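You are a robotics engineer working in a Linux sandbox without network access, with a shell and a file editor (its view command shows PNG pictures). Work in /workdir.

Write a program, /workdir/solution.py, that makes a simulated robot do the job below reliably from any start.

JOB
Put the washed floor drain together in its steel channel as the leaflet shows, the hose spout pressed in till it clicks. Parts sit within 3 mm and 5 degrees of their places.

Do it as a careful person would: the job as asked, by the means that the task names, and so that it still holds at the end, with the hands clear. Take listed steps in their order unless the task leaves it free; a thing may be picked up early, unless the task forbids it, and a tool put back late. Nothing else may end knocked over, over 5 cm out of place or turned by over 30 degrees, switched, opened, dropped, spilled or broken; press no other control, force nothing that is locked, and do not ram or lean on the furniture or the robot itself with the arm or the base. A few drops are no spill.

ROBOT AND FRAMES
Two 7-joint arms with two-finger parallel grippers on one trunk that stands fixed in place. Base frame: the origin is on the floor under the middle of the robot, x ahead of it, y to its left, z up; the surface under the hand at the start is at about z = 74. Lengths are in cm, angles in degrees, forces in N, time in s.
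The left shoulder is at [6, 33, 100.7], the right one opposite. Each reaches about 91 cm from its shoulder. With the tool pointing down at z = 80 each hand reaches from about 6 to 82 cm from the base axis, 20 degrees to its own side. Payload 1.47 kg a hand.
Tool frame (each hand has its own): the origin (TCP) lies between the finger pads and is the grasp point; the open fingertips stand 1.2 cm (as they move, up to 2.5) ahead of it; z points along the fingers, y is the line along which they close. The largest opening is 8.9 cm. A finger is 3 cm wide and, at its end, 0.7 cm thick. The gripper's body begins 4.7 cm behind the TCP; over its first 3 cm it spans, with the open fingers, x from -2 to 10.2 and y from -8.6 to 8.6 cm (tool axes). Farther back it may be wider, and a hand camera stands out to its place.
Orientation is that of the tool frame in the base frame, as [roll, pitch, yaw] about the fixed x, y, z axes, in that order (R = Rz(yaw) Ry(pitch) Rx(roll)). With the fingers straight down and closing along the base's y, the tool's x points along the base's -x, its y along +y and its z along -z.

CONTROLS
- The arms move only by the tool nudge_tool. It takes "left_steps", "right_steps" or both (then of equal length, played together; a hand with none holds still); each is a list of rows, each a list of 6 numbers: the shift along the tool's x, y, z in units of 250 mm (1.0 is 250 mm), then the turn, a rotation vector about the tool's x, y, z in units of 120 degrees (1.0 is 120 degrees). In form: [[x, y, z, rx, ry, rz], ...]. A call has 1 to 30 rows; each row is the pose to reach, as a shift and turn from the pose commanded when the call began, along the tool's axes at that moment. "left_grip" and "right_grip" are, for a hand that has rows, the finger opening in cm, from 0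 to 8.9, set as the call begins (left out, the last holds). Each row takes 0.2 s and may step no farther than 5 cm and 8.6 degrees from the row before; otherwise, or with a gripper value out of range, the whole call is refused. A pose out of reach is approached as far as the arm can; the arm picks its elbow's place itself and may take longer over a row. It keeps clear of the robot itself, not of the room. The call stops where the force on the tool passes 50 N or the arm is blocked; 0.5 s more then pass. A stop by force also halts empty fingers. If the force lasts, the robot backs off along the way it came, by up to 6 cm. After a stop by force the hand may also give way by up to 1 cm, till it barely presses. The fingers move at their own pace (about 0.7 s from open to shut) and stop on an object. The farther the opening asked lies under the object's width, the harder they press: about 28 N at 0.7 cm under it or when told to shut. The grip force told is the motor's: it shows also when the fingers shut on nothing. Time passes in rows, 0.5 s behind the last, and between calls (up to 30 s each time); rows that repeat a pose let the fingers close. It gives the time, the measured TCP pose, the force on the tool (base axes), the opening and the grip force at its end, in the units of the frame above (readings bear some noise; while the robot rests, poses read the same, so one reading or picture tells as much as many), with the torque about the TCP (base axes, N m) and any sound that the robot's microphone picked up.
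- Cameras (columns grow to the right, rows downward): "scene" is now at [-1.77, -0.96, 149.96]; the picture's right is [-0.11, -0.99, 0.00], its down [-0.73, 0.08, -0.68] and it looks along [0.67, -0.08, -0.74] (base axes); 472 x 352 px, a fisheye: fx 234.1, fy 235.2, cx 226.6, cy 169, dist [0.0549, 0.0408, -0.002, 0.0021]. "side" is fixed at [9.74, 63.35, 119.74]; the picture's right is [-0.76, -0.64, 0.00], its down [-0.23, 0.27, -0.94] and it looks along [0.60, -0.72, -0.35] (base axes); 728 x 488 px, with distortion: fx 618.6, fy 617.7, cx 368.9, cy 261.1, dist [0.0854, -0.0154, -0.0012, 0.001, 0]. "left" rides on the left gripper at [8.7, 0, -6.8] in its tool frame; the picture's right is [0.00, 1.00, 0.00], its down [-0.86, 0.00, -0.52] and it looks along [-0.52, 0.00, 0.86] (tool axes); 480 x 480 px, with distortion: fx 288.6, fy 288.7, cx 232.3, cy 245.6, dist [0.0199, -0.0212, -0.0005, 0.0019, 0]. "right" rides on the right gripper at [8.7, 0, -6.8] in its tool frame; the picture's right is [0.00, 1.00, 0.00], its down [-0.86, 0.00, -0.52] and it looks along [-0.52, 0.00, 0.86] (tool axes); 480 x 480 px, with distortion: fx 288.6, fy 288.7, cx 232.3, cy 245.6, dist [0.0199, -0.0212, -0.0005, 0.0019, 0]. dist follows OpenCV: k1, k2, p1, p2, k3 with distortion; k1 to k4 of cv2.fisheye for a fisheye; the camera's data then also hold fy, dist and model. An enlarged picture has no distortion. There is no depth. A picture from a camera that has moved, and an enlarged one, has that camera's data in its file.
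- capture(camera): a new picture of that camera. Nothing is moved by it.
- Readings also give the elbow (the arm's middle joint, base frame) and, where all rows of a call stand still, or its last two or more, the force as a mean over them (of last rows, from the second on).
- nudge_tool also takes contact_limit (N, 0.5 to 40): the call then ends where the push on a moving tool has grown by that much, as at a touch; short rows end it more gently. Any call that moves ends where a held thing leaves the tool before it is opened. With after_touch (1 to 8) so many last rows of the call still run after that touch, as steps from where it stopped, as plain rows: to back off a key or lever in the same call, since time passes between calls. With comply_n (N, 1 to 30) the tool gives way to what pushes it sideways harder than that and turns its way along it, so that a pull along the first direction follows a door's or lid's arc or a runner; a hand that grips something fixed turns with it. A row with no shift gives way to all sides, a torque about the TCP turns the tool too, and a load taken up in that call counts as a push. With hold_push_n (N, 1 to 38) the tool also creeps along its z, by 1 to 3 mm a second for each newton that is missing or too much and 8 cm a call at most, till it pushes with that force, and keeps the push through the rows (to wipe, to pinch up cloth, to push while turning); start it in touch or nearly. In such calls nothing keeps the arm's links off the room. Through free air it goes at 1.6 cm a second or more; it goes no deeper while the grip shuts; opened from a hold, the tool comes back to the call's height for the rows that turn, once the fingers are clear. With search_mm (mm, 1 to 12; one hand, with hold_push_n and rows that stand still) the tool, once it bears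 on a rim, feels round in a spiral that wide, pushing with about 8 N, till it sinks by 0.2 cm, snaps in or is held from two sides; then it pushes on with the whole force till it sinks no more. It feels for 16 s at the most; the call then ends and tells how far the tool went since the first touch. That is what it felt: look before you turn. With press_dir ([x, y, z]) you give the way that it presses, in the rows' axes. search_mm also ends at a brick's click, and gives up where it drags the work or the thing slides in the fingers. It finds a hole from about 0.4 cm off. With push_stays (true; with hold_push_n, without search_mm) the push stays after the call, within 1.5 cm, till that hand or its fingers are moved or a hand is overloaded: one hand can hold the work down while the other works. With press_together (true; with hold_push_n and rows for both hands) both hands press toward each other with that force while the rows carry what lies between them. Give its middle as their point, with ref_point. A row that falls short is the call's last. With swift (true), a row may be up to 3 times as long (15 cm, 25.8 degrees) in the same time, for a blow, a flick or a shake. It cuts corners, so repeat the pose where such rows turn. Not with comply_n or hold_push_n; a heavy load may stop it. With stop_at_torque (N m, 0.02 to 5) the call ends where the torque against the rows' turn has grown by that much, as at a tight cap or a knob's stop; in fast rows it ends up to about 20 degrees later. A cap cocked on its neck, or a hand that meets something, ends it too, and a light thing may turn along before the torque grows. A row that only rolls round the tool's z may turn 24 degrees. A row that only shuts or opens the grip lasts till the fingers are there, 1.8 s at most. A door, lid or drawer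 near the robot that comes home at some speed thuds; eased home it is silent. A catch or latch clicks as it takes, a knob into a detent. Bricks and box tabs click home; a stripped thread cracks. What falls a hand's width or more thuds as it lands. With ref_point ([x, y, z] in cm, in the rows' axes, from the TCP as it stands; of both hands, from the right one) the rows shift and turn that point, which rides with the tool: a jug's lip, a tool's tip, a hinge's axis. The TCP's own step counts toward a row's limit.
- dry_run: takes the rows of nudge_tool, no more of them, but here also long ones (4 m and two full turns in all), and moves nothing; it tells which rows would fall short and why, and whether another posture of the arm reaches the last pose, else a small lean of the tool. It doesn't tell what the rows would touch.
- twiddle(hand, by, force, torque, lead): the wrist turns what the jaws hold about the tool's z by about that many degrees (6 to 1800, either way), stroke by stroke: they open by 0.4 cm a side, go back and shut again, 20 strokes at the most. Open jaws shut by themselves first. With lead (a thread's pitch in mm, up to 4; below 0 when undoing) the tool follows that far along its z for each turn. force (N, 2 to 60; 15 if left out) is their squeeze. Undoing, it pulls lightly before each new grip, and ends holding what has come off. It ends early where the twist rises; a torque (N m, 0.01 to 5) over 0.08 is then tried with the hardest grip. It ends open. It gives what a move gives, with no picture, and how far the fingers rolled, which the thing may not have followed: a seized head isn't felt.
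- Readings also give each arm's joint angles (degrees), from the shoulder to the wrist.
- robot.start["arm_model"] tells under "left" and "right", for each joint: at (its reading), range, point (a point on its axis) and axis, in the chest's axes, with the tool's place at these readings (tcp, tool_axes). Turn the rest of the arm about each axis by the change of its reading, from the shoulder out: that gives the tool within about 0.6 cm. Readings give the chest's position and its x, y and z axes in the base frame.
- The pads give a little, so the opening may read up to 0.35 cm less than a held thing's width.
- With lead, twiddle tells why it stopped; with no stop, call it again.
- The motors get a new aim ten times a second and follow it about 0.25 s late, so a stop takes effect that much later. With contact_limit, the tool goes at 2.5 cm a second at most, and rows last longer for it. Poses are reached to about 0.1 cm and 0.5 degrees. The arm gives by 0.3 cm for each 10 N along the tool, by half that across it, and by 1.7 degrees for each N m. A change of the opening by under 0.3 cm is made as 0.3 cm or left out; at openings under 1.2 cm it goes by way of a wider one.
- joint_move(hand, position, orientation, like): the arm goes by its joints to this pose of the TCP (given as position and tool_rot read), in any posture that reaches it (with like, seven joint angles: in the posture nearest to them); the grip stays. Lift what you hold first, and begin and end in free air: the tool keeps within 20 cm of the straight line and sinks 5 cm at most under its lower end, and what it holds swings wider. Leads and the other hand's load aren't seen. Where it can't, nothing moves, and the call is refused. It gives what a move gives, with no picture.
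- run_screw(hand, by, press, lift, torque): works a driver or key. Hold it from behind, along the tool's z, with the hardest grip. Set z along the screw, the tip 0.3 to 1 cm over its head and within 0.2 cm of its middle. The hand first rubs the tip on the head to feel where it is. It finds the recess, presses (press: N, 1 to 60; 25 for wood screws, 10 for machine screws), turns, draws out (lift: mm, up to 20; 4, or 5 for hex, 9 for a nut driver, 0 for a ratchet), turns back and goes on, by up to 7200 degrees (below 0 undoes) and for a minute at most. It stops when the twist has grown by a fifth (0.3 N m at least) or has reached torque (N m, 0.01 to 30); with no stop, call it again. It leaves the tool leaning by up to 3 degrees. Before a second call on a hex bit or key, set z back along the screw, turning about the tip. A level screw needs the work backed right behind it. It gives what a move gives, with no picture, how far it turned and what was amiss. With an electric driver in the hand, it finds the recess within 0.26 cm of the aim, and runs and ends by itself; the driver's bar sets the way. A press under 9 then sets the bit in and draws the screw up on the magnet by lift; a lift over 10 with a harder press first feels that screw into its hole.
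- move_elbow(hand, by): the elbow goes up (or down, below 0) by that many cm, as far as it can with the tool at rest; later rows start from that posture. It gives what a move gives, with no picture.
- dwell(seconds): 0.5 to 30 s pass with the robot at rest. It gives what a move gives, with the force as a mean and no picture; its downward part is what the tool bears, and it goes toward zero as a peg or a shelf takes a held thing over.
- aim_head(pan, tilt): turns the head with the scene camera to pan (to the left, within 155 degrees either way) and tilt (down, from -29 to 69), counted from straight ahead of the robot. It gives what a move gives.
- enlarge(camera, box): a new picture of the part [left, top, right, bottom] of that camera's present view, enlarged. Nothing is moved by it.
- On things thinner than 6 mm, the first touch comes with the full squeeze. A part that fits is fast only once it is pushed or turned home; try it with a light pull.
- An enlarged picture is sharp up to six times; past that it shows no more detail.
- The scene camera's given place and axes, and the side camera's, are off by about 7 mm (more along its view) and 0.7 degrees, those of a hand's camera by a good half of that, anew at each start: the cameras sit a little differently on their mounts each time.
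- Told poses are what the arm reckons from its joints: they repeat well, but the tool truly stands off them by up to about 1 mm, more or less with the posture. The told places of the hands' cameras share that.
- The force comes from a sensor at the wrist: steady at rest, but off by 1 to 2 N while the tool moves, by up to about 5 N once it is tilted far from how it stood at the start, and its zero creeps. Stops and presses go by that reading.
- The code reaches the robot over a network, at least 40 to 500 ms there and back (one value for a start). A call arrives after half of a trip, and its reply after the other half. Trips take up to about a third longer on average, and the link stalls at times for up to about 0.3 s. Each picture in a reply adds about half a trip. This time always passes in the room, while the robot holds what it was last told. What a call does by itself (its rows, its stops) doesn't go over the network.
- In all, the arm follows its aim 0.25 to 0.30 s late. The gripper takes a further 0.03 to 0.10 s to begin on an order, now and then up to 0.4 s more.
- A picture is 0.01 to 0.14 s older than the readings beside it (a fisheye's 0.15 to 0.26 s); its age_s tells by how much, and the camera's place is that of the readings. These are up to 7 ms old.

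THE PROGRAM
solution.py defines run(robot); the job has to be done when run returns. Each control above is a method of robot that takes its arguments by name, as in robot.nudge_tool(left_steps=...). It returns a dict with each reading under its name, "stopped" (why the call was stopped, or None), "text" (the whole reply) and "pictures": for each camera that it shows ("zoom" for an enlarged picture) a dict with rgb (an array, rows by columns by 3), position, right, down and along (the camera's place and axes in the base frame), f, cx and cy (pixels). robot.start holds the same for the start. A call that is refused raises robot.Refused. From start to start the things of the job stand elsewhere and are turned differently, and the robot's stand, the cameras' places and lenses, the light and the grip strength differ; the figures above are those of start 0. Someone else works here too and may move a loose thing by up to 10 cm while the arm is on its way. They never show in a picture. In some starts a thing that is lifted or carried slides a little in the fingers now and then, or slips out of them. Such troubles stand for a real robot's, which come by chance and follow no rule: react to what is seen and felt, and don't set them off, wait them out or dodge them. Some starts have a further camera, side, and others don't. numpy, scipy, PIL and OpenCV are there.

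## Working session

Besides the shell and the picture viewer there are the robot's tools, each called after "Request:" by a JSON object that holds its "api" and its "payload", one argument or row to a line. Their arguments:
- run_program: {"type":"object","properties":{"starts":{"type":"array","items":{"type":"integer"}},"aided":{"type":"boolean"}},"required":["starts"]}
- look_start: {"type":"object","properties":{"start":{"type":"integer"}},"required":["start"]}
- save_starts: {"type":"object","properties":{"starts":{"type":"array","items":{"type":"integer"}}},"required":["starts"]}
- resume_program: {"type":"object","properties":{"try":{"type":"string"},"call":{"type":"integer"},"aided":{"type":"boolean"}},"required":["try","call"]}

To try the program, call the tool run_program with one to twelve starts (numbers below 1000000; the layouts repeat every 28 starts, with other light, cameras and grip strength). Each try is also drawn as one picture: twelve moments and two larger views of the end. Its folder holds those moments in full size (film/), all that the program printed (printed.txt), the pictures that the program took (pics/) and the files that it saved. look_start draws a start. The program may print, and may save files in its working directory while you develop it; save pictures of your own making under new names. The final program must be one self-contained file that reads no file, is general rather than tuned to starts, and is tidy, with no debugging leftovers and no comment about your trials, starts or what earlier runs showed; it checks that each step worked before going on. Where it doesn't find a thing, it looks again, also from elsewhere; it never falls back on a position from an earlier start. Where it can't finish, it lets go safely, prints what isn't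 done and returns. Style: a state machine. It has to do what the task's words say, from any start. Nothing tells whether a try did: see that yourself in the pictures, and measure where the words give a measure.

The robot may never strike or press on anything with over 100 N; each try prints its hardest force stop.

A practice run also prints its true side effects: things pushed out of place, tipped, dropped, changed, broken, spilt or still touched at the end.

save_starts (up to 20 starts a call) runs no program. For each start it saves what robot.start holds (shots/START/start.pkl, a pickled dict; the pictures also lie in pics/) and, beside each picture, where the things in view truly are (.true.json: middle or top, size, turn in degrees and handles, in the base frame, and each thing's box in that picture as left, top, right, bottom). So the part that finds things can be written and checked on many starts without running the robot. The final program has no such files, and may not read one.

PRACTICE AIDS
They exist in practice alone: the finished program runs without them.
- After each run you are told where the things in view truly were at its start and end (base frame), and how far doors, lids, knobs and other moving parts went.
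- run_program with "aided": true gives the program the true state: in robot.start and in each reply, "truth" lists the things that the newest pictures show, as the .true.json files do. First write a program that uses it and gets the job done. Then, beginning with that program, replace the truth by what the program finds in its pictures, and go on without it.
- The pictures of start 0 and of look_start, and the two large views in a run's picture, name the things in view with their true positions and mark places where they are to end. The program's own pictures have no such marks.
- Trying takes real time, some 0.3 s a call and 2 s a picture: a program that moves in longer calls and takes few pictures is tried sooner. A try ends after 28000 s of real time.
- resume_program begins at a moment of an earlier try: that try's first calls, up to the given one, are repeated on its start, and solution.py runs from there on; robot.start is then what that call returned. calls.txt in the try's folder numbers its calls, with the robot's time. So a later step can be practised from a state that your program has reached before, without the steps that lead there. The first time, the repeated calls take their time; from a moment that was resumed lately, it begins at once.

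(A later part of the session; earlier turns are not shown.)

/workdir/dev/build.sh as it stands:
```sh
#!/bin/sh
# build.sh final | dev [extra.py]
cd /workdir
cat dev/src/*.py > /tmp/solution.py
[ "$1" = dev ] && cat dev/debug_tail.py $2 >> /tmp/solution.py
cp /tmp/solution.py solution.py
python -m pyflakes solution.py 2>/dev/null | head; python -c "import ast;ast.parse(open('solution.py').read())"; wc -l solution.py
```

```bash
cd /workdir; grep -E "^[A-Z]|TROUBLE|  ->|DROP|tilt" runs/061_start24/log.txt | sed 's/| hannel[^|]*//' | cut -c1-150 | head -50; sed -i 's/^SEED, WHICH, TIMES = .*/SEED, WHICH, TIMES = 2, (0,), 4/' dev/drops3.py; dev/build.sh dev dev/drops3.py
```

```text
PLAN seal real 148 call 102
TOPPLE seal real 151 call 102
FIND seal real 166 call 107
    v0 0.24 0.29 0.24 0.26 0.29 0.07 J2.04 J2.01 J1.96 J1.70 J2.26 J0.69  | seal e[0.52 0.07 0.61] tilt 177/180
    v1 0.60 0.17 0.60 0.17 J2.40 J1.24 J2.39 J1.18  | seal e[ 0.04  0.01 -0.04] tilt 180/180
PLAN seal real 174 call 112
  -> PICK right cost 6.90 grip [ 1.02 -1.93 -1.36] lean 150 w 0.9
PICK seal real 183 call 112
    v2 0.61  | seal e[ 0.03 -0.05 -0.04] tilt 180/180
    v3 0.58  | seal e[-0.02  0.01 -0.04] tilt 180/180
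    v4 0.58  | seal e[-0.03 -0.02 -0.04] tilt 180/180
INSPECT seal real 212 call 128
  -> HAND_OVER right cost 6.85 grip [-0.46 -2.18  3.64] lean 15 w 1.4
    v5 0.39 0.42  | seal e[-0.08 -0.05 -0.02] tilt 173/170
HAND_OVER seal real 220 call 129
    v6 0.55  | seal e[-0.13  0.01  0.02] tilt 101/100
    v7   | seal e[-0.13  0.01  0.02] tilt 101/100
    v8 0.54  | seal e[-0.13  0.06  0.02] tilt 101/100
    v9   | seal e[-0.13  0.06  0.02] tilt 101/100
INSPECT seal real 272 call 147
  -> SEAT left cost 0.85 grip [-0.49 -2.25  3.63] lean 15 w 1.4
    v10 0.62  | seal e[-0.    0.11 -0.04] tilt 101/100
SEAT seal real 274 call 148
    v11 0.53 0.68  | seal e[-0.08  0.05 -0.02] tilt 0/1
    v12   | seal e[-0.08  0.05 -0.02] tilt 0/1
    v13 0.66  | seal e[-0.01  0.08  0.03] tilt 0/0
    v14 0.62 0.24  | seal e[-0.04 -0.06  0.08] tilt 0/1
CHECK seal real 307 call 162
    v15   | seal e[-0.04 -0.06  0.08] tilt 0/1
    v16 0.47 0.54  | seal e[-0.05  0.05 -0.01] tilt 1/1
PRESS seal real 314 call 167
    v17 0.52  | seal e[-0.05  0.05 -0.01] tilt 1/1
CHECK seal real 332 call 175
    v18   | seal e[0.   0.08 0.02] tilt 0/0
    v19 0.49 0.61  | seal e[-0.01  0.03 -0.04] tilt 0/0
2377 solution.py
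```

Request:
{"api": "run_program", "payload": {
  "starts": [2,4,8,11,15,18,21,26],
  "aided": true
}}

```text
start 2: the program ran to its end; ended at 673 s after 269 calls; force stops 0; side effects: none; picture: runs/062_start2/film.png
truly, at the start (base frame, cm): drain channel middle [48.6, 14.0, 79.3], turned -1.0 degrees; drain seal middle [71.3, 13.9, 75.2], turned -170.0 degrees; odour trap middle [54.1, 25.7, 76.7], turned -132.0 degrees; dip tube middle [66.3, 41.4, 76.4], turned -8.0 degrees; hair basket middle [69.5, 28.2, 75.4], turned 172.0 degrees; hair comb middle [76.8, 0.0, 75.1], turned -6.0 degrees; hair comb middle [52.1, -2.5, 75.1], turned 91.0 degrees; drain grate middle [89.3, -9.9, 75.0], turned -90.0 degrees; hose spout middle [55.1, -23.9, 75.8], turned -155.0 degrees
truly, at the end (base frame, cm): drain channel middle [48.6, 14.0, 79.3], turned -1.0 degrees; drain seal middle [48.6, 14.0, 79.0], turned -78.0 degrees; odour trap middle [54.1, 25.7, 76.7], turned -132.0 degrees; dip tube middle [66.3, 41.4, 76.4], turned -8.0 degrees; hair basket middle [69.5, 28.2, 75.4], turned 172.0 degrees; hair comb middle [76.8, 0.0, 75.1], turned -6.0 degrees; hair comb middle [52.1, -2.5, 75.1], turned 91.0 degrees; drain grate middle [89.3, -9.9, 75.0], turned -90.0 degrees; hose spout middle [55.1, -23.9, 75.8], turned -155.0 degrees
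SEAT: the seal has slipped out of the fingers
SEAT: the seal has slipped out of the fingers
PICK: the seal is not where it was
The seal sits within 1.2 mm and 2.4 degrees of its place.
Not done: odour trap, dip tube, hair basket, hair comb, hair comb, grate, hose spout
real 860 s, calls 269, pictures 71

start 4: the program ran to its end; ended at 741 s after 321 calls; force stops 0; side effects: none; picture: runs/062_start4/film.png
truly, at the start (base frame, cm): drain channel middle [51.4, -8.9, 79.3], turned -145.0 degrees; drain seal middle [53.5, 10.8, 75.2], turned -4.0 degrees; odour trap middle [72.5, 8.7, 76.7], turned 5.0 degrees; dip tube middle [65.4, 8.9, 76.4], turned 179.0 degrees; hair basket middle [52.9, 21.7, 75.4], turned 143.0 degrees; hair comb middle [42.3, -26.1, 75.1], turned -80.0 degrees; hair comb middle [78.6, -1.3, 75.1], turned -24.0 degrees; drain grate middle [75.2, -38.5, 75.0], turned -88.0 degrees; hose spout middle [59.6, -29.8, 75.8], turned 115.0 degrees
truly, at the end (base frame, cm): drain channel middle [53.3, -11.6, 79.3], turned -145.0 degrees; drain seal middle [53.3, -11.7, 78.9], turned 132.0 degrees; odour trap middle [72.5, 8.7, 76.7], turned 5.0 degrees; dip tube middle [65.4, 8.9, 76.4], turned 179.0 degrees; hair basket middle [52.9, 21.7, 75.4], turned 143.0 degrees; hair comb middle [42.3, -26.1, 75.1], turned -80.0 degrees; hair comb middle [78.6, -1.3, 75.1], turned -24.0 degrees; drain grate middle [75.2, -38.5, 75.0], turned -88.0 degrees; hose spout middle [59.6, -29.8, 75.8], turned 115.0 degrees; floor drain leaflet middle [93.9, 0.0, 87.3], turned -90.0 degrees
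SEAT: the seal has slipped out of the fingers
SEAT: the seal has slipped out of the fingers
SEAT: the seal has slipped out of the fingers
SEAT: the seal has slipped out of the fingers
The seal sits within 0.7 mm and 1.1 degrees of its place.
Not done: odour trap, dip tube, hair basket, hair comb, hair comb, grate, hose spout
real 884 s, calls 321, pictures 82

start 8: the program ran to its end; ended at 693 s after 288 calls; force stops 0; side effects: none; picture: runs/062_start8/film.png
truly, at the start (base frame, cm): drain channel middle [64.3, -6.5, 79.3], turned -153.0 degrees; drain seal middle [57.7, 12.1, 75.2], turned 127.0 degrees; odour trap middle [62.7, 24.1, 76.7], turned 22.0 degrees; dip tube middle [47.8, 28.4, 76.4], turned 96.0 degrees; hair basket middle [75.0, 14.3, 75.4], turned 2.0 degrees; hair comb middle [64.5, -31.4, 75.1], turned 6.0 degrees; hair comb middle [44.4, -30.7, 75.1], turned -75.0 degrees; drain grate middle [84.2, -37.3, 75.0], turned -143.0 degrees; hose spout middle [48.2, -24.5, 75.8], turned -98.0 degrees
truly, at the end (base frame, cm): drain channel middle [64.3, -6.5, 79.3], turned -153.0 degrees; drain seal middle [64.4, -6.5, 78.9], turned 171.0 degrees; odour trap middle [62.7, 24.1, 76.7], turned 22.0 degrees; dip tube middle [47.8, 28.4, 76.4], turned 96.0 degrees; hair basket middle [75.0, 14.3, 75.4], turned 2.0 degrees; hair comb middle [64.5, -31.4, 75.1], turned 6.0 degrees; hair comb middle [44.4, -30.7, 75.1], turned -75.0 degrees; drain grate middle [84.2, -37.3, 75.0], turned -143.0 degrees; hose spout middle [48.2, -24.5, 75.8], turned -98.0 degrees; floor drain leaflet middle [93.9, 0.0, 87.3], turned -90.0 degrees
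SEAT: the seal has slipped out of the fingers
SEAT: the seal has slipped out of the fingers
SEAT: the seal has slipped out of the fingers
The seal sits within 0.6 mm and 0.5 degrees of its place.
Not done: odour trap, dip tube, hair basket, hair comb, hair comb, grate, hose spout
real 897 s, calls 288, pictures 74

start 11: the program ran to its end; ended at 989 s after 366 calls; force stops 0; side effects: none; picture: runs/062_start11/film.png
truly, at the start (base frame, cm): drain channel middle [58.6, 3.0, 79.3], turned -88.0 degrees; drain seal middle [52.9, 27.5, 75.2], turned 63.0 degrees; odour trap middle [61.8, 36.6, 76.7], turned 26.0 degrees; dip tube middle [73.5, 19.4, 76.4], turned 157.0 degrees; hair basket middle [76.9, -0.1, 75.4], turned 18.0 degrees; hair comb middle [45.0, -0.1, 75.1], turned -24.0 degrees; hair comb middle [52.2, -21.9, 75.1], turned 143.0 degrees; drain grate middle [80.1, -30.9, 75.0], turned -77.0 degrees; hose spout middle [58.9, -43.5, 75.8], turned -60.0 degrees
truly, at the end (base frame, cm): drain channel middle [58.7, 3.0, 79.3], turned -88.0 degrees; drain seal middle [58.7, 3.0, 78.9], turned 1.0 degrees; odour trap middle [61.8, 36.6, 76.7], turned 26.0 degrees; dip tube middle [73.5, 19.4, 76.4], turned 157.0 degrees; hair basket middle [76.9, -0.1, 75.4], turned 18.0 degrees; hair comb middle [45.0, -0.1, 75.1], turned -24.0 degrees; hair comb middle [52.2, -21.9, 75.1], turned 143.0 degrees; drain grate middle [80.1, -30.9, 75.0], turned -77.0 degrees; hose spout middle [58.9, -43.5, 75.8], turned -60.0 degrees; floor drain leaflet middle [92.2, 16.8, 87.3], turned -88.0 degrees
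SEAT: the seal has slipped out of the fingers
SEAT: the seal has slipped out of the fingers
SEAT: the seal has slipped out of the fingers
PICK: the seal is not where it was
SEAT: the seal has slipped out of the fingers
The seal sits within 0.6 mm and 0.9 degrees of its place.
Not done: odour trap, dip tube, hair basket, hair comb, hair comb, grate, hose spout
real 1113 s, calls 366, pictures 100

start 15: the program ran to its end; ended at 1430 s after 537 calls; force stops 0; side effects: none; picture: runs/062_start15/film.png
truly, at the start (base frame, cm): drain channel middle [43.6, -1.0, 79.3], turned 26.0 degrees; drain seal middle [59.2, 45.6, 75.2], turned -145.0 degrees; odour trap middle [51.9, 34.3, 76.7], turned -45.0 degrees; dip tube middle [67.7, 3.1, 76.4], turned 137.0 degrees; hair basket middle [65.9, 27.2, 75.4], turned 35.0 degrees; hair comb middle [44.8, -18.9, 75.1], turned -83.0 degrees; hair comb middle [44.1, -28.0, 75.1], turned -121.0 degrees; drain grate middle [70.7, -18.9, 75.0], turned -73.0 degrees; hose spout middle [53.2, -42.9, 75.8], turned -146.0 degrees
truly, at the end (base frame, cm): drain channel middle [43.4, -0.7, 79.3], turned 26.0 degrees; drain seal middle [43.4, -0.6, 78.9], turned -11.0 degrees; odour trap middle [51.9, 34.3, 76.7], turned -45.0 degrees; dip tube middle [67.7, 3.1, 76.4], turned 137.0 degrees; hair basket middle [65.9, 27.2, 75.4], turned 35.0 degrees; hair comb middle [44.8, -18.9, 75.1], turned -83.0 degrees; hair comb middle [44.1, -28.0, 75.1], turned -121.0 degrees; drain grate middle [70.7, -18.9, 75.0], turned -73.0 degrees; hose spout middle [53.2, -42.9, 75.8], turned -146.0 degrees
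SEAT: the seal has slipped out of the fingers
PICK: the fingers met something
PICK: the seal is not where it was
SEAT: the seal has slipped out of the fingers
SEAT: the seal has slipped out of the fingers
PICK: the seal is not where it was
SEAT: the seal has slipped out of the fingers
PICK: the seal is not where it was
PICK: the seal is not where it was
The seal sits within 0.7 mm and 0.5 degrees of its place.
Not done: odour trap, dip tube, hair basket, hair comb, hair comb, grate, hose spout
real 1458 s, calls 537, pictures 151

start 18: the program ran to its end; ended at 747 s after 282 calls; force stops 0; side effects: none; picture: runs/062_start18/film.png
truly, at the start (base frame, cm): drain channel middle [50.2, -2.0, 79.3], turned 167.0 degrees; drain seal middle [70.6, 25.0, 75.2], turned -164.0 degrees; odour trap middle [65.8, 38.5, 76.7], turned 174.0 degrees; dip tube middle [55.4, 25.2, 76.4], turned -22.0 degrees; hair basket middle [53.8, 42.8, 75.4], turned 173.0 degrees; hair comb middle [69.9, 8.9, 75.1], turned 1.0 degrees; hair comb middle [54.5, -15.7, 75.1], turned -83.0 degrees; drain grate middle [75.1, -18.3, 75.0], turned -94.0 degrees; hose spout middle [42.4, -23.5, 75.8], turned 123.0 degrees
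truly, at the end (base frame, cm): drain channel middle [50.1, -1.8, 79.3], turned 167.0 degrees; drain seal middle [50.2, -1.9, 78.9], turned -106.0 degrees; odour trap middle [65.8, 38.5, 76.7], turned 174.0 degrees; dip tube middle [55.4, 25.2, 76.4], turned -22.0 degrees; hair basket middle [53.8, 42.8, 75.4], turned 173.0 degrees; hair comb middle [69.9, 8.9, 75.1], turned 1.0 degrees; hair comb middle [54.5, -15.7, 75.1], turned -83.0 degrees; drain grate middle [75.1, -18.3, 75.0], turned -94.0 degrees; hose spout middle [42.4, -23.5, 75.8], turned 123.0 degrees; floor drain leaflet middle [89.5, 21.6, 87.3], turned -87.0 degrees
SEAT: the seal has slipped out of the fingers
SEAT: the seal has slipped out of the fingers
SEAT: the seal has slipped out of the fingers
SEAT: the seal has slipped out of the fingers
The seal sits within 0.5 mm and 0.1 degrees of its place.
Not done: odour trap, dip tube, hair basket, hair comb, hair comb, grate, hose spout
real 903 s, calls 282, pictures 80

start 21: the program ran to its end; ended at 341 s after 155 calls; force stops 0; side effects: none; picture: runs/062_start21/film.png
truly, at the start (base frame, cm): drain channel middle [48.5, -9.6, 79.3], turned -122.0 degrees; drain seal middle [69.4, 5.1, 75.2], turned -17.0 degrees; odour trap middle [44.7, 20.8, 76.7], turned 149.0 degrees; dip tube middle [60.6, 17.4, 76.4], turned -17.0 degrees; hair basket middle [75.5, 35.4, 75.4], turned -1.0 degrees; hair comb middle [53.7, -28.5, 75.1], turned 95.0 degrees; hair comb middle [69.4, -7.6, 75.1], turned 47.0 degrees; drain grate middle [82.4, -31.3, 75.0], turned -2.0 degrees; hose spout middle [59.8, -44.5, 75.8], turned 160.0 degrees
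truly, at the end (base frame, cm): drain channel middle [48.3, -9.4, 79.3], turned -122.0 degrees; drain seal middle [48.3, -9.4, 78.9], turned 33.0 degrees; odour trap middle [44.7, 20.8, 76.7], turned 149.0 degrees; dip tube middle [60.6, 17.4, 76.4], turned -17.0 degrees; hair basket middle [75.5, 35.4, 75.4], turned -1.0 degrees; hair comb middle [53.7, -28.5, 75.1], turned 95.0 degrees; hair comb middle [69.4, -7.6, 75.1], turned 47.0 degrees; drain grate middle [82.4, -31.3, 75.0], turned -2.0 degrees; hose spout middle [59.8, -44.5, 75.8], turned 160.0 degrees; floor drain leaflet middle [89.0, -2.5, 87.3], turned -88.0 degrees
SEAT: the seal has slipped out of the fingers
The seal sits within 0.6 mm and 0.1 degrees of its place.
Not done: odour trap, dip tube, hair basket, hair comb, hair comb, grate, hose spout
real 442 s, calls 155, pictures 38

start 26: the program ran to its end; ended at 1205 s after 430 calls; force stops 0; side effects: none; picture: runs/062_start26/film.png
truly, at the start (base frame, cm): drain channel middle [52.8, -7.2, 79.3], turned 168.0 degrees; drain seal middle [54.8, 6.7, 75.2], turned -175.0 degrees; odour trap middle [68.7, 13.6, 76.7], turned -170.0 degrees; dip tube middle [44.2, 27.2, 76.4], turned 9.0 degrees; hair basket middle [64.8, 34.7, 75.4], turned 119.0 degrees; hair comb middle [42.8, -27.9, 75.1], turned -35.0 degrees; hair comb middle [56.5, -28.0, 75.1], turned -92.0 degrees; drain grate middle [81.0, -31.0, 75.0], turned 69.0 degrees; hose spout middle [65.5, -46.0, 75.8], turned -32.0 degrees
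truly, at the end (base frame, cm): drain channel middle [51.5, -13.6, 79.3], turned 170.0 degrees; drain seal middle [51.5, -13.6, 78.9], turned -39.0 degrees; odour trap middle [68.7, 13.6, 76.7], turned -170.0 degrees; dip tube middle [44.2, 27.2, 76.4], turned 9.0 degrees; hair basket middle [64.8, 34.7, 75.4], turned 119.0 degrees; hair comb middle [42.8, -27.9, 75.1], turned -35.0 degrees; hair comb middle [56.5, -28.0, 75.1], turned -92.0 degrees; drain grate middle [81.0, -31.0, 75.0], turned 69.0 degrees; hose spout middle [65.5, -46.0, 75.8], turned -32.0 degrees
SEAT: the seal has slipped out of the fingers
SEAT: the seal has slipped out of the fingers
SEAT: the seal has slipped out of the fingers
PICK: the seal is not where it was
SEAT: the seal has slipped out of the fingers
PICK: the seal is not where it was
The seal sits within 0.7 mm and 0.2 degrees of its place.
Not done: odour trap, dip tube, hair basket, hair comb, hair comb, grate, hose spout
real 1235 s, calls 430, pictures 110
```

```bash
cd /workdir; cat > dev/flow.sh <<'E'
#!/bin/sh
# flow.sh RUNFOLDER : the states of a dev try in one line
grep -E "^[A-Z]|TROUBLE|  ->|DROP" $1/log.txt | sed -n '5,$p' | cut -c1-110 | sed -E 's/ real [0-9]* call / @/; s/ +/ /g; s/grip \[[^]]*\] //; s/^([A-Z_]+) [a-z ]+ @/\1@/' | awk '{printf "%s; ", $0} END{print ""}'
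E
chmod +x dev/flow.sh; for s in 26 15; do echo == $s; dev/flow.sh runs/062_start$s | cut -c1-3300; done; grep -o "hannel e\[[^]]*\]" runs/062_start26/log.txt | awk '{print}' | uniq | awk -F'[][]' '{split($2,a," "); if (a[1]^2+a[2]^2>0.5) print NR, $2}'
```

```text
== 26
NEXT_PART @54; FIND@54; PLAN@59;  -> PICK right cost 0.43 lean 0 w 1.4; PICK@59; INSPECT@73;  -> SEAT right cost 0.24 lean 1 w 1.4; SEAT@74;  DROP seal [ 0.72 -11.82 13.97];  TROUBLE the seal has slipped out of the fingers; RECOVER@77; FIND@83; SEARCH@83; FIND@86; PLAN@90; MAKE_ROOM@90; FIND@100; PLAN@105; MAKE_ROOM@105; FIND@115; PLAN@121;  -> PICK left cost 0.43 lean 0 w 1.4; PICK@121; INSPECT@134;  -> SEAT left cost 0.45 lean 0 w 1.4; SEAT@135;  DROP seal [-0.59 -0.85 17.56];  TROUBLE the seal has slipped out of the fingers; RECOVER@138; FIND@147; SEARCH@147; SEARCH@155; FIND@161; PLAN@166; TOPPLE@166; FIND@175; PLAN@185;  -> PICK left cost 0.43 lean 0 w 1.4; PICK@185; INSPECT@201;  -> SEAT left cost 0.16 lean 1 w 1.4; SEAT@202;  DROP seal [-0.43 -1.09 14.83];  TROUBLE the seal has slipped out of the fingers; RECOVER@205; TAKE_STOCK@214; FIND@230; SEARCH@230; SEARCH@235; FIND@241; PLAN@246;  -> PICK right cost 1.37 lean 15 w 1.4; PICK@246;  TROUBLE the seal is not where it was; RECOVER@254; FIND@260; SEARCH@260; SEARCH@263; FIND@269; PLAN@276; TOPPLE@276; FIND@280; PLAN@285;  -> PICK right cost 0.43 lean 0 w 1.4; PICK@285; INSPECT@295;  -> SEAT right cost 0.13 lean 0 w 1.4; SEAT@296;  DROP seal [-0.03 0.03 13.88];  TROUBLE the seal has slipped out of the fingers; RECOVER@299; FIND@305; SEARCH@305; SEARCH@307; FIND@313; PLAN@318;  -> PICK left cost 1.60 lean 8 w 1.4; PICK@318;  TROUBLE the seal is not where it was; RECOVER@330; TAKE_STOCK@336; FIND@357; SEARCH@363; SEARCH@367; FIND@373; PLAN@378;  ->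 PICK left cost 1.96 lean 15 w 1.4; PICK@378; INSPECT@395;  -> SEAT left cost 0.47 lean 17 w 1.4; SEAT@396; CHECK@410; PRESS@417; CHECK@425; 
== 15
CALIBRATE @42; TAKE_STOCK @73; NEXT_PART @81; FIND@81; PLAN@88;  -> PICK left cost 0.43 lean 0 w 1.4; PICK@88; INSPECT@98;  -> SEAT left cost 0.87 lean 0 w 1.4; SEAT@99;  DROP seal [-0.08 -0.01 13.99];  TROUBLE the seal has slipped out of the fingers; RECOVER@104; FIND@109; SEARCH@109; SEARCH@111; FIND@117; PLAN@123;  -> PICK left cost 2.82 lean 22 w 1.4; PICK@123;  TROUBLE the fingers met something; RECOVER@128; FIND@134; PLAN@139;  -> PICK right cost 3.51 lean 22 w 1.4; PICK@139;  TROUBLE the seal is not where it was; RECOVER@150; TAKE_STOCK@156; FIND@176; SEARCH@176; FIND@179; SEARCH@181; FIND@186; PLAN@191; TOPPLE@191; FIND@198; PLAN@204;  -> PICK left cost 0.43 lean 0 w 1.4; PICK@204; INSPECT@214;  -> SEAT left cost 0.18 lean 2 w 1.4; SEAT@215;  DROP seal [-0.28 -0.59 15.7 ];  TROUBLE the seal has slipped out of the fingers; RECOVER@218; FIND@223; SEARCH@223; SEARCH@227; FIND@234; PLAN@240;  -> PICK left cost 0.66 lean 0 w 1.4; PICK@240; INSPECT@251;  -> SEAT left cost 0.30 lean 3 w 1.4; SEAT@252;  DROP seal [ 0.36 0.15 14.52];  TROUBLE the seal has slipped out of the fingers; RECOVER@255; FIND@261; SEARCH@261; SEARCH@264; FIND@270; PLAN@276; TOPPLE@276; FIND@280; PLAN@286;  -> PICK right cost 1.06 lean 8 w 1.4; PICK@286;  TROUBLE the seal is not where it was; RECOVER@296; TAKE_STOCK@303; FIND@320; SEARCH@320; SEARCH@324; FIND@329; PLAN@334;  -> PICK right cost 2.14 lean 8 w 1.4; PICK@334; INSPECT@345;  -> SEAT right cost 0.31 lean 5 w 1.4; SEAT@346;  DROP seal [ 0.11 -1.09 15.23];  TROUBLE the seal has slipped out of the fingers; RECOVER@349; FIND@354; SEARCH@354; FIND@356; SEARCH@358; FIND@364; PLAN@369; TOPPLE@369; FIND@373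; PLAN@379;  -> PICK left cost 2.06 lean 22 w 1.4; PICK@379;  TROUBLE the seal is not where it was; RECOVER@386; FIND@391; SEARCH@391; FIND@393; SEARCH@395; FIND@401; PLAN@406; TOPPLE@406; FIND@410; PLAN@417; TOPPLE@417; FIND@421; PLAN@427;  -> PICK right cost 1.70 lean 15 w 1.4; PICK@427;  TROUBLE the seal is not where it was; RECOVER@437; TAKE_STOCK@444; FIND@457; SEARCH@463; SEARCH@468; FIND@474; PLAN@479;  -> PICK right cost 2.34 lean 15 w 1.4; PICK@479; INSPECT@491;  -> SEAT right cost 0.27 lean 10 w 1.4; SEAT@492; CHECK@505; PRESS@510; CHECK@518; PRESS@523; CHECK@532; 
```

```bash
cd /workdir; rm -rf dev/src_v7; cp -r dev/src dev/src_v7; sed -i 's/^SEED, WHICH, TIMES = .*/SEED, WHICH, TIMES = 3, (1, 2, 3), 2/' dev/drops3.py; dev/build.sh dev dev/drops3.py
```

```text
2377 solution.py
```

Request:
{"api": "run_program", "payload": {
  "starts": [0,6,10,14,17,22,23,25],
  "aided": true
}}

```text
start 0: the program ran to its end; ended at 938 s after 425 calls; force stops 0; side effects: none; picture: runs/063_start0/film.png
truly, at the start (base frame, cm): drain channel middle [55.0, -0.3, 79.3], turned 141.0 degrees; drain seal middle [75.3, -4.8, 75.2], turned -83.0 degrees; odour trap middle [59.4, 25.2, 76.7], turned -47.0 degrees; dip tube middle [76.5, 21.2, 76.4], turned 9.0 degrees; hair basket middle [66.4, 34.6, 75.4], turned -97.0 degrees; hair comb middle [50.9, -21.4, 75.1], turned -28.0 degrees; hair comb middle [62.9, -26.1, 75.1], turned -4.0 degrees; drain grate middle [89.7, -29.2, 75.0], turned 1.0 degrees; hose spout middle [60.8, -49.0, 75.8], turned 135.0 degrees
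truly, at the end (base frame, cm): drain channel middle [55.0, -0.3, 79.3], turned 141.0 degrees; drain seal middle [55.1, -0.3, 78.9], turned -47.0 degrees; odour trap middle [55.0, -0.3, 78.3], turned 0.0 degrees; dip tube middle [55.0, -0.3, 79.4], turned 6.0 degrees; hair basket middle [55.0, -0.2, 82.4], turned -131.0 degrees; hair comb middle [50.9, -21.4, 75.1], turned -28.0 degrees; hair comb middle [62.9, -26.1, 75.1], turned -4.0 degrees; drain grate middle [89.7, -29.2, 75.0], turned 1.0 degrees; hose spout middle [60.8, -49.0, 75.8], turned 135.0 degrees; floor drain leaflet middle [97.7, 6.3, 87.3], turned -90.0 degrees
The seal sits within 0.7 mm and 0.0 degrees of its place.
SEAT: the odour trap has slipped out of the fingers
SEAT: the odour trap has slipped out of the fingers
The odour trap sits within 1.4 mm and 2.7 degrees of its place.
SEAT: the dip tube has slipped out of the fingers
The dip tube sits within 0.7 mm and 0.5 degrees of its place.
SEAT: the hair basket has slipped out of the fingers
SEAT: the hair basket has slipped out of the fingers
The hair basket sits within 1.3 mm and 0.6 degrees of its place.
Not done: hair comb, hair comb, grate, hose spout
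real 1052 s, calls 425, pictures 117

start 6: the program ran to its end; ended at 1233 s after 565 calls; force stops 0; side effects: none; picture: runs/063_start6/film.png
truly, at the start (base frame, cm): drain channel middle [49.1, 11.7, 79.3], turned -5.0 degrees; drain seal middle [46.7, 26.8, 75.2], turned -129.0 degrees; odour trap middle [74.8, 47.6, 76.7], turned 14.0 degrees; dip tube middle [47.7, 42.3, 76.4], turned 73.0 degrees; hair basket middle [74.9, 16.4, 75.4], turned 48.0 degrees; hair comb middle [45.3, -6.4, 75.1], turned 140.0 degrees; hair comb middle [72.8, 0.5, 75.1], turned -176.0 degrees; drain grate middle [77.5, -16.5, 75.0], turned 9.0 degrees; hose spout middle [63.3, -29.5, 75.8], turned 126.0 degrees
truly, at the end (base frame, cm): drain channel middle [49.1, 11.7, 79.3], turned -5.0 degrees; drain seal middle [49.1, 11.8, 78.9], turned -140.0 degrees; odour trap middle [49.1, 11.8, 78.4], turned -8.0 degrees; dip tube middle [49.1, 11.8, 79.4], turned -85.0 degrees; hair basket middle [49.2, 11.7, 82.5], turned 42.0 degrees; hair comb middle [46.2, -8.2, 75.1], turned 130.0 degrees; hair comb middle [72.8, 0.5, 75.1], turned -176.0 degrees; drain grate middle [77.5, -16.5, 75.0], turned 9.0 degrees; hose spout middle [63.3, -29.5, 75.8], turned 126.0 degrees
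The seal sits within 0.6 mm and 0.2 degrees of its place.
SEAT: the odour trap has slipped out of the fingers
SEAT: the odour trap has slipped out of the fingers
The odour trap sits within 0.9 mm and 0.3 degrees of its place.
SEAT: the dip tube has slipped out of the fingers
SEAT: the dip tube has slipped out of the fingers
The dip tube sits within 1.5 mm and 0.3 degrees of its place.
SEAT: the hair basket has slipped out of the fingers
PICK: the fingers met something
SEAT: the hair basket has slipped out of the fingers
The hair basket sits within 0.9 mm and 0.4 degrees of its place.
Not done: hair comb, hair comb, grate, hose spout
real 1407 s, calls 565, pictures 163

start 10: the program ran to its end; ended at 986 s after 431 calls; force stops 0; side effects: none; picture: runs/063_start10/film.png
truly, at the start (base frame, cm): drain channel middle [49.3, 10.6, 79.3], turned 6.0 degrees; drain seal middle [70.1, 3.2, 75.2], turned -93.0 degrees; odour trap middle [70.6, 19.6, 76.7], turned 72.0 degrees; dip tube middle [55.5, 35.9, 76.4], turned 155.0 degrees; hair basket middle [50.6, 25.1, 75.4], turned 153.0 degrees; hair comb middle [60.9, -7.9, 75.1], turned -6.0 degrees; hair comb middle [47.9, -20.9, 75.1], turned -32.0 degrees; drain grate middle [85.5, -23.8, 75.0], turned 2.0 degrees; hose spout middle [71.6, -9.9, 75.8], turned 22.0 degrees
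truly, at the end (base frame, cm): drain channel middle [49.3, 10.6, 79.3], turned 6.0 degrees; drain seal middle [49.3, 10.6, 78.9], turned -115.0 degrees; odour trap middle [49.3, 10.6, 78.3], turned 38.0 degrees; dip tube middle [49.4, 10.6, 79.4], turned 77.0 degrees; hair basket middle [49.4, 10.6, 82.4], turned 156.0 degrees; hair comb middle [61.2, -7.0, 75.1], turned -10.0 degrees; hair comb middle [47.9, -20.9, 75.1], turned -32.0 degrees; drain grate middle [85.5, -23.8, 75.0], turned 2.0 degrees; hose spout middle [71.6, -9.9, 75.8], turned 22.0 degrees; floor drain leaflet middle [88.9, 9.1, 87.3], turned -94.0 degrees
The seal sits within 0.6 mm and 0.1 degrees of its place.
SEAT: the odour trap has slipped out of the fingers
SEAT: the odour trap has slipped out of the fingers
The odour trap sits within 0.2 mm and 0.1 degrees of its place.
SEAT: the dip tube has slipped out of the fingers
SEAT: the dip tube has slipped out of the fingers
The dip tube sits within 0.6 mm and 0.2 degrees of its place.
SEAT: the hair basket has slipped out of the fingers
The hair basket sits within 1.0 mm and 0.8 degrees of its place.
Not done: hair comb, hair comb, grate, hose spout
real 1264 s, calls 431, pictures 126

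start 14: the program ran to its end; ended at 901 s after 408 calls; force stops 0; side effects: none; picture: runs/063_start14/film.png
truly, at the start (base frame, cm): drain channel middle [63.2, 13.3, 79.3], turned -180.0 degrees; drain seal middle [41.3, 18.1, 75.2], turned 18.0 degrees; odour trap middle [73.7, 38.2, 76.7], turned -75.0 degrees; dip tube middle [73.3, 48.1, 76.4], turned -105.0 degrees; hair basket middle [67.6, 26.5, 75.4], turned -95.0 degrees; hair comb middle [57.7, -3.7, 75.1], turned 71.0 degrees; hair comb middle [73.3, -0.4, 75.1], turned -93.0 degrees; drain grate middle [85.0, -23.9, 75.0], turned 111.0 degrees; hose spout middle [66.7, -32.7, 75.8], turned -58.0 degrees
truly, at the end (base frame, cm): drain channel middle [63.2, 13.3, 79.3], turned -180.0 degrees; drain seal middle [63.2, 13.2, 78.9], turned 55.0 degrees; odour trap middle [63.2, 13.2, 78.3], turned -71.0 degrees; dip tube middle [63.2, 13.2, 79.4], turned -133.0 degrees; hair basket middle [63.2, 13.2, 82.4], turned -106.0 degrees; hair comb middle [57.7, -3.7, 75.1], turned 71.0 degrees; hair comb middle [73.3, -0.4, 75.1], turned -93.0 degrees; drain grate middle [85.0, -23.9, 75.0], turned 111.0 degrees; hose spout middle [66.7, -32.7, 75.8], turned -58.0 degrees; floor drain leaflet middle [93.5, 23.3, 87.3], turned -91.0 degrees
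The seal sits within 0.6 mm and 0.1 degrees of its place.
SEAT: the odour trap has slipped out of the fingers
SEAT: the odour trap has slipped out of the fingers
The odour trap sits within 0.5 mm and 0.1 degrees of its place.
SEAT: the dip tube has slipped out of the fingers
SEAT: the dip tube has slipped out of the fingers
The dip tube sits within 0.6 mm and 0.2 degrees of its place.
SEAT: the hair basket has slipped out of the fingers
The hair basket sits within 1.0 mm and 0.5 degrees of its place.
Not done: hair comb, hair comb, grate, hose spout
real 1082 s, calls 408, pictures 120

start 17: the program ran to its end; ended at 668 s after 304 calls; force stops 0; side effects: none; picture: runs/063_start17/film.png
truly, at the start (base frame, cm): drain channel middle [56.6, 0.0, 79.3], turned -177.0 degrees; drain seal middle [60.4, 32.7, 75.2], turned -26.0 degrees; odour trap middle [69.6, 28.3, 76.7], turned -153.0 degrees; dip tube middle [63.6, 18.3, 76.4], turned 71.0 degrees; hair basket middle [75.7, 11.8, 75.4], turned 62.0 degrees; hair comb middle [48.9, -13.3, 75.1], turned -62.0 degrees; hair comb middle [47.4, -42.9, 75.1], turned 5.0 degrees; drain grate middle [76.6, -37.9, 75.0], turned -90.0 degrees; hose spout middle [61.4, -29.1, 75.8], turned -155.0 degrees
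truly, at the end (base frame, cm): drain channel middle [56.6, 0.0, 79.3], turned -177.0 degrees; drain seal middle [56.7, -0.1, 78.9], turned 16.0 degrees; odour trap middle [56.7, -0.1, 78.3], turned 175.0 degrees; dip tube middle [56.7, 0.0, 79.4], turned 70.0 degrees; hair basket middle [56.6, 0.0, 82.4], turned 58.0 degrees; hair comb middle [48.9, -13.3, 75.1], turned -62.0 degrees; hair comb middle [47.4, -42.9, 75.1], turned 5.0 degrees; drain grate middle [76.6, -37.9, 75.0], turned -90.0 degrees; hose spout middle [61.4, -29.1, 75.8], turned -155.0 degrees; floor drain leaflet middle [92.9, 1.0, 87.3], turned -89.0 degrees
The seal sits within 2.0 mm and 1.2 degrees of its place.
PICK: the odour trap is not where it was
SEAT: the odour trap has slipped out of the fingers
The odour trap sits within 1.0 mm and 0.0 degrees of its place.
SEAT: the dip tube has slipped out of the fingers
The dip tube sits within 0.8 mm and 0.2 degrees of its place.
SEAT: the hair basket has slipped out of the fingers
The hair basket sits within 0.3 mm and 0.3 degrees of its place.
Not done: hair comb, hair comb, grate, hose spout
real 761 s, calls 304, pictures 90

start 22: the program ran to its end; ended at 906 s after 393 calls; force stops 0; side effects: none; picture: runs/063_start22/film.png
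truly, at the start (base frame, cm): drain channel middle [61.1, 10.8, 79.3], turned 4.0 degrees; drain seal middle [61.0, 25.4, 75.2], turned 45.0 degrees; odour trap middle [62.4, 40.4, 76.7], turned -18.0 degrees; dip tube middle [52.2, 40.9, 76.4], turned -33.0 degrees; hair basket middle [78.2, 27.7, 75.4], turned -110.0 degrees; hair comb middle [59.6, -12.7, 75.1], turned 45.0 degrees; hair comb middle [48.5, -37.9, 75.1], turned -4.0 degrees; drain grate middle [80.5, -30.8, 75.0], turned 21.0 degrees; hose spout middle [55.3, -26.1, 75.8], turned 175.0 degrees
truly, at the end (base frame, cm): drain channel middle [61.1, 10.8, 79.3], turned 4.0 degrees; drain seal middle [61.2, 10.8, 78.9], turned -1.0 degrees; odour trap middle [61.2, 10.8, 78.3], turned -168.0 degrees; dip tube middle [61.2, 10.9, 79.4], turned -30.0 degrees; hair basket middle [61.2, 10.9, 82.4], turned 164.0 degrees; hair comb middle [59.6, -12.7, 75.1], turned 45.0 degrees; hair comb middle [48.5, -37.9, 75.1], turned -4.0 degrees; drain grate middle [80.5, -30.8, 75.0], turned 21.0 degrees; hose spout middle [55.3, -26.1, 75.8], turned 175.0 degrees; floor drain leaflet middle [93.9, 10.0, 87.3], turned -90.0 degrees
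The seal sits within 0.5 mm and 0.2 degrees of its place.
SEAT: the odour trap has slipped out of the fingers
SEAT: the odour trap has slipped out of the fingers
The odour trap sits within 0.7 mm and 0.1 degrees of its place.
SEAT: the dip tube has slipped out of the fingers
The dip tube sits within 0.4 mm and 0.3 degrees of its place.
SEAT: the hair basket has slipped out of the fingers
SEAT: the hair basket has slipped out of the fingers
The hair basket sits within 0.7 mm and 0.3 degrees of its place.
Not done: hair comb, hair comb, grate, hose spout
real 1062 s, calls 393, pictures 115

start 23: the program ran to its end; ended at 851 s after 382 calls; force stops 0; side effects: none; picture: runs/063_start23/film.png
truly, at the start (base frame, cm): drain channel middle [53.8, 1.7, 79.3], turned 24.0 degrees; drain seal middle [69.6, 40.6, 75.2], turned -69.0 degrees; odour trap middle [86.3, 33.0, 76.7], turned 54.0 degrees; dip tube middle [53.1, 29.8, 76.4], turned 147.0 degrees; hair basket middle [62.3, 22.2, 75.4], turned 109.0 degrees; hair comb middle [75.7, -32.6, 75.1], turned 159.0 degrees; hair comb middle [66.5, -19.5, 75.1], turned -129.0 degrees; drain grate middle [88.7, -35.1, 75.0], turned -78.0 degrees; hose spout middle [47.4, -36.1, 75.8], turned -151.0 degrees
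truly, at the end (base frame, cm): drain channel middle [53.8, 1.7, 79.3], turned 24.0 degrees; drain seal middle [53.8, 1.7, 78.9], turned -125.0 degrees; odour trap middle [53.8, 1.7, 78.4], turned 177.0 degrees; dip tube middle [53.8, 1.6, 79.4], turned 154.0 degrees; hair basket middle [53.8, 1.5, 82.5], turned 104.0 degrees; hair comb middle [75.7, -32.6, 75.1], turned 159.0 degrees; hair comb middle [66.5, -19.5, 75.1], turned -129.0 degrees; drain grate middle [88.7, -35.1, 75.0], turned -78.0 degrees; hose spout middle [47.4, -36.1, 75.8], turned -151.0 degrees; floor drain leaflet middle [92.4, 4.9, 87.3], turned -104.0 degrees
The seal sits within 0.4 mm and 0.1 degrees of its place.
SEAT: the odour trap has slipped out of the fingers
SEAT: the odour trap has slipped out of the fingers
The odour trap sits within 0.3 mm and 0.1 degrees of its place.
PICK: the dip tube is not where it was
SEAT: the dip tube has slipped out of the fingers
SEAT: the dip tube has slipped out of the fingers
The dip tube sits within 0.9 mm and 0.7 degrees of its place.
SEAT: the hair basket has slipped out of the fingers
The hair basket sits within 1.5 mm and 0.7 degrees of its place.
Not done: hair comb, hair comb, grate, hose spout
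real 1012 s, calls 382, pictures 114

start 25: the program ran to its end; ended at 850 s after 361 calls; force stops 0; side effects: none; picture: runs/063_start25/film.png
truly, at the start (base frame, cm): drain channel middle [49.8, 8.5, 79.3], turned -28.0 degrees; drain seal middle [74.3, 14.1, 75.2], turned 91.0 degrees; odour trap middle [72.6, 24.4, 76.7], turned 179.0 degrees; dip tube middle [78.9, 48.7, 76.4], turned 28.0 degrees; hair basket middle [59.2, 38.4, 75.4], turned -39.0 degrees; hair comb middle [65.6, -15.3, 75.1], turned 49.0 degrees; hair comb middle [51.5, -20.5, 75.1], turned 78.0 degrees; drain grate middle [83.8, -22.8, 75.0], turned -89.0 degrees; hose spout middle [66.0, -34.1, 75.8], turned 22.0 degrees
truly, at the end (base frame, cm): drain channel middle [49.8, 8.5, 79.3], turned -28.0 degrees; drain seal middle [49.8, 8.5, 78.9], turned 85.0 degrees; odour trap middle [49.8, 8.5, 78.4], turned -90.0 degrees; dip tube middle [49.9, 8.5, 79.4], turned 39.0 degrees; hair basket middle [49.9, 8.5, 82.5], turned -60.0 degrees; hair comb middle [65.6, -15.3, 75.1], turned 49.0 degrees; hair comb middle [51.5, -20.5, 75.1], turned 78.0 degrees; drain grate middle [83.8, -22.8, 75.0], turned -89.0 degrees; hose spout middle [66.0, -34.1, 75.8], turned 22.0 degrees
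The seal sits within 0.8 mm and 0.5 degrees of its place.
SEAT: the odour trap has slipped out of the fingers
SEAT: the odour trap has slipped out of the fingers
The odour trap sits within 0.9 mm and 0.5 degrees of its place.
SEAT: the dip tube has slipped out of the fingers
The dip tube sits within 0.2 mm and 0.7 degrees of its place.
SEAT: the hair basket has slipped out of the fingers
SEAT: the hair basket has slipped out of the fingers
The hair basket sits within 1.5 mm and 0.5 degrees of its place.
Not done: hair comb, hair comb, grate, hose spout
real 998 s, calls 361, pictures 106
```

```bash
cd /workdir; sed -i 's/^SEED, WHICH, TIMES = .*/SEED, WHICH, TIMES = 4, (4, 5, 6, 7), 2/' dev/drops3.py; dev/build.sh dev dev/drops3.py
```

```text
2377 solution.py
```

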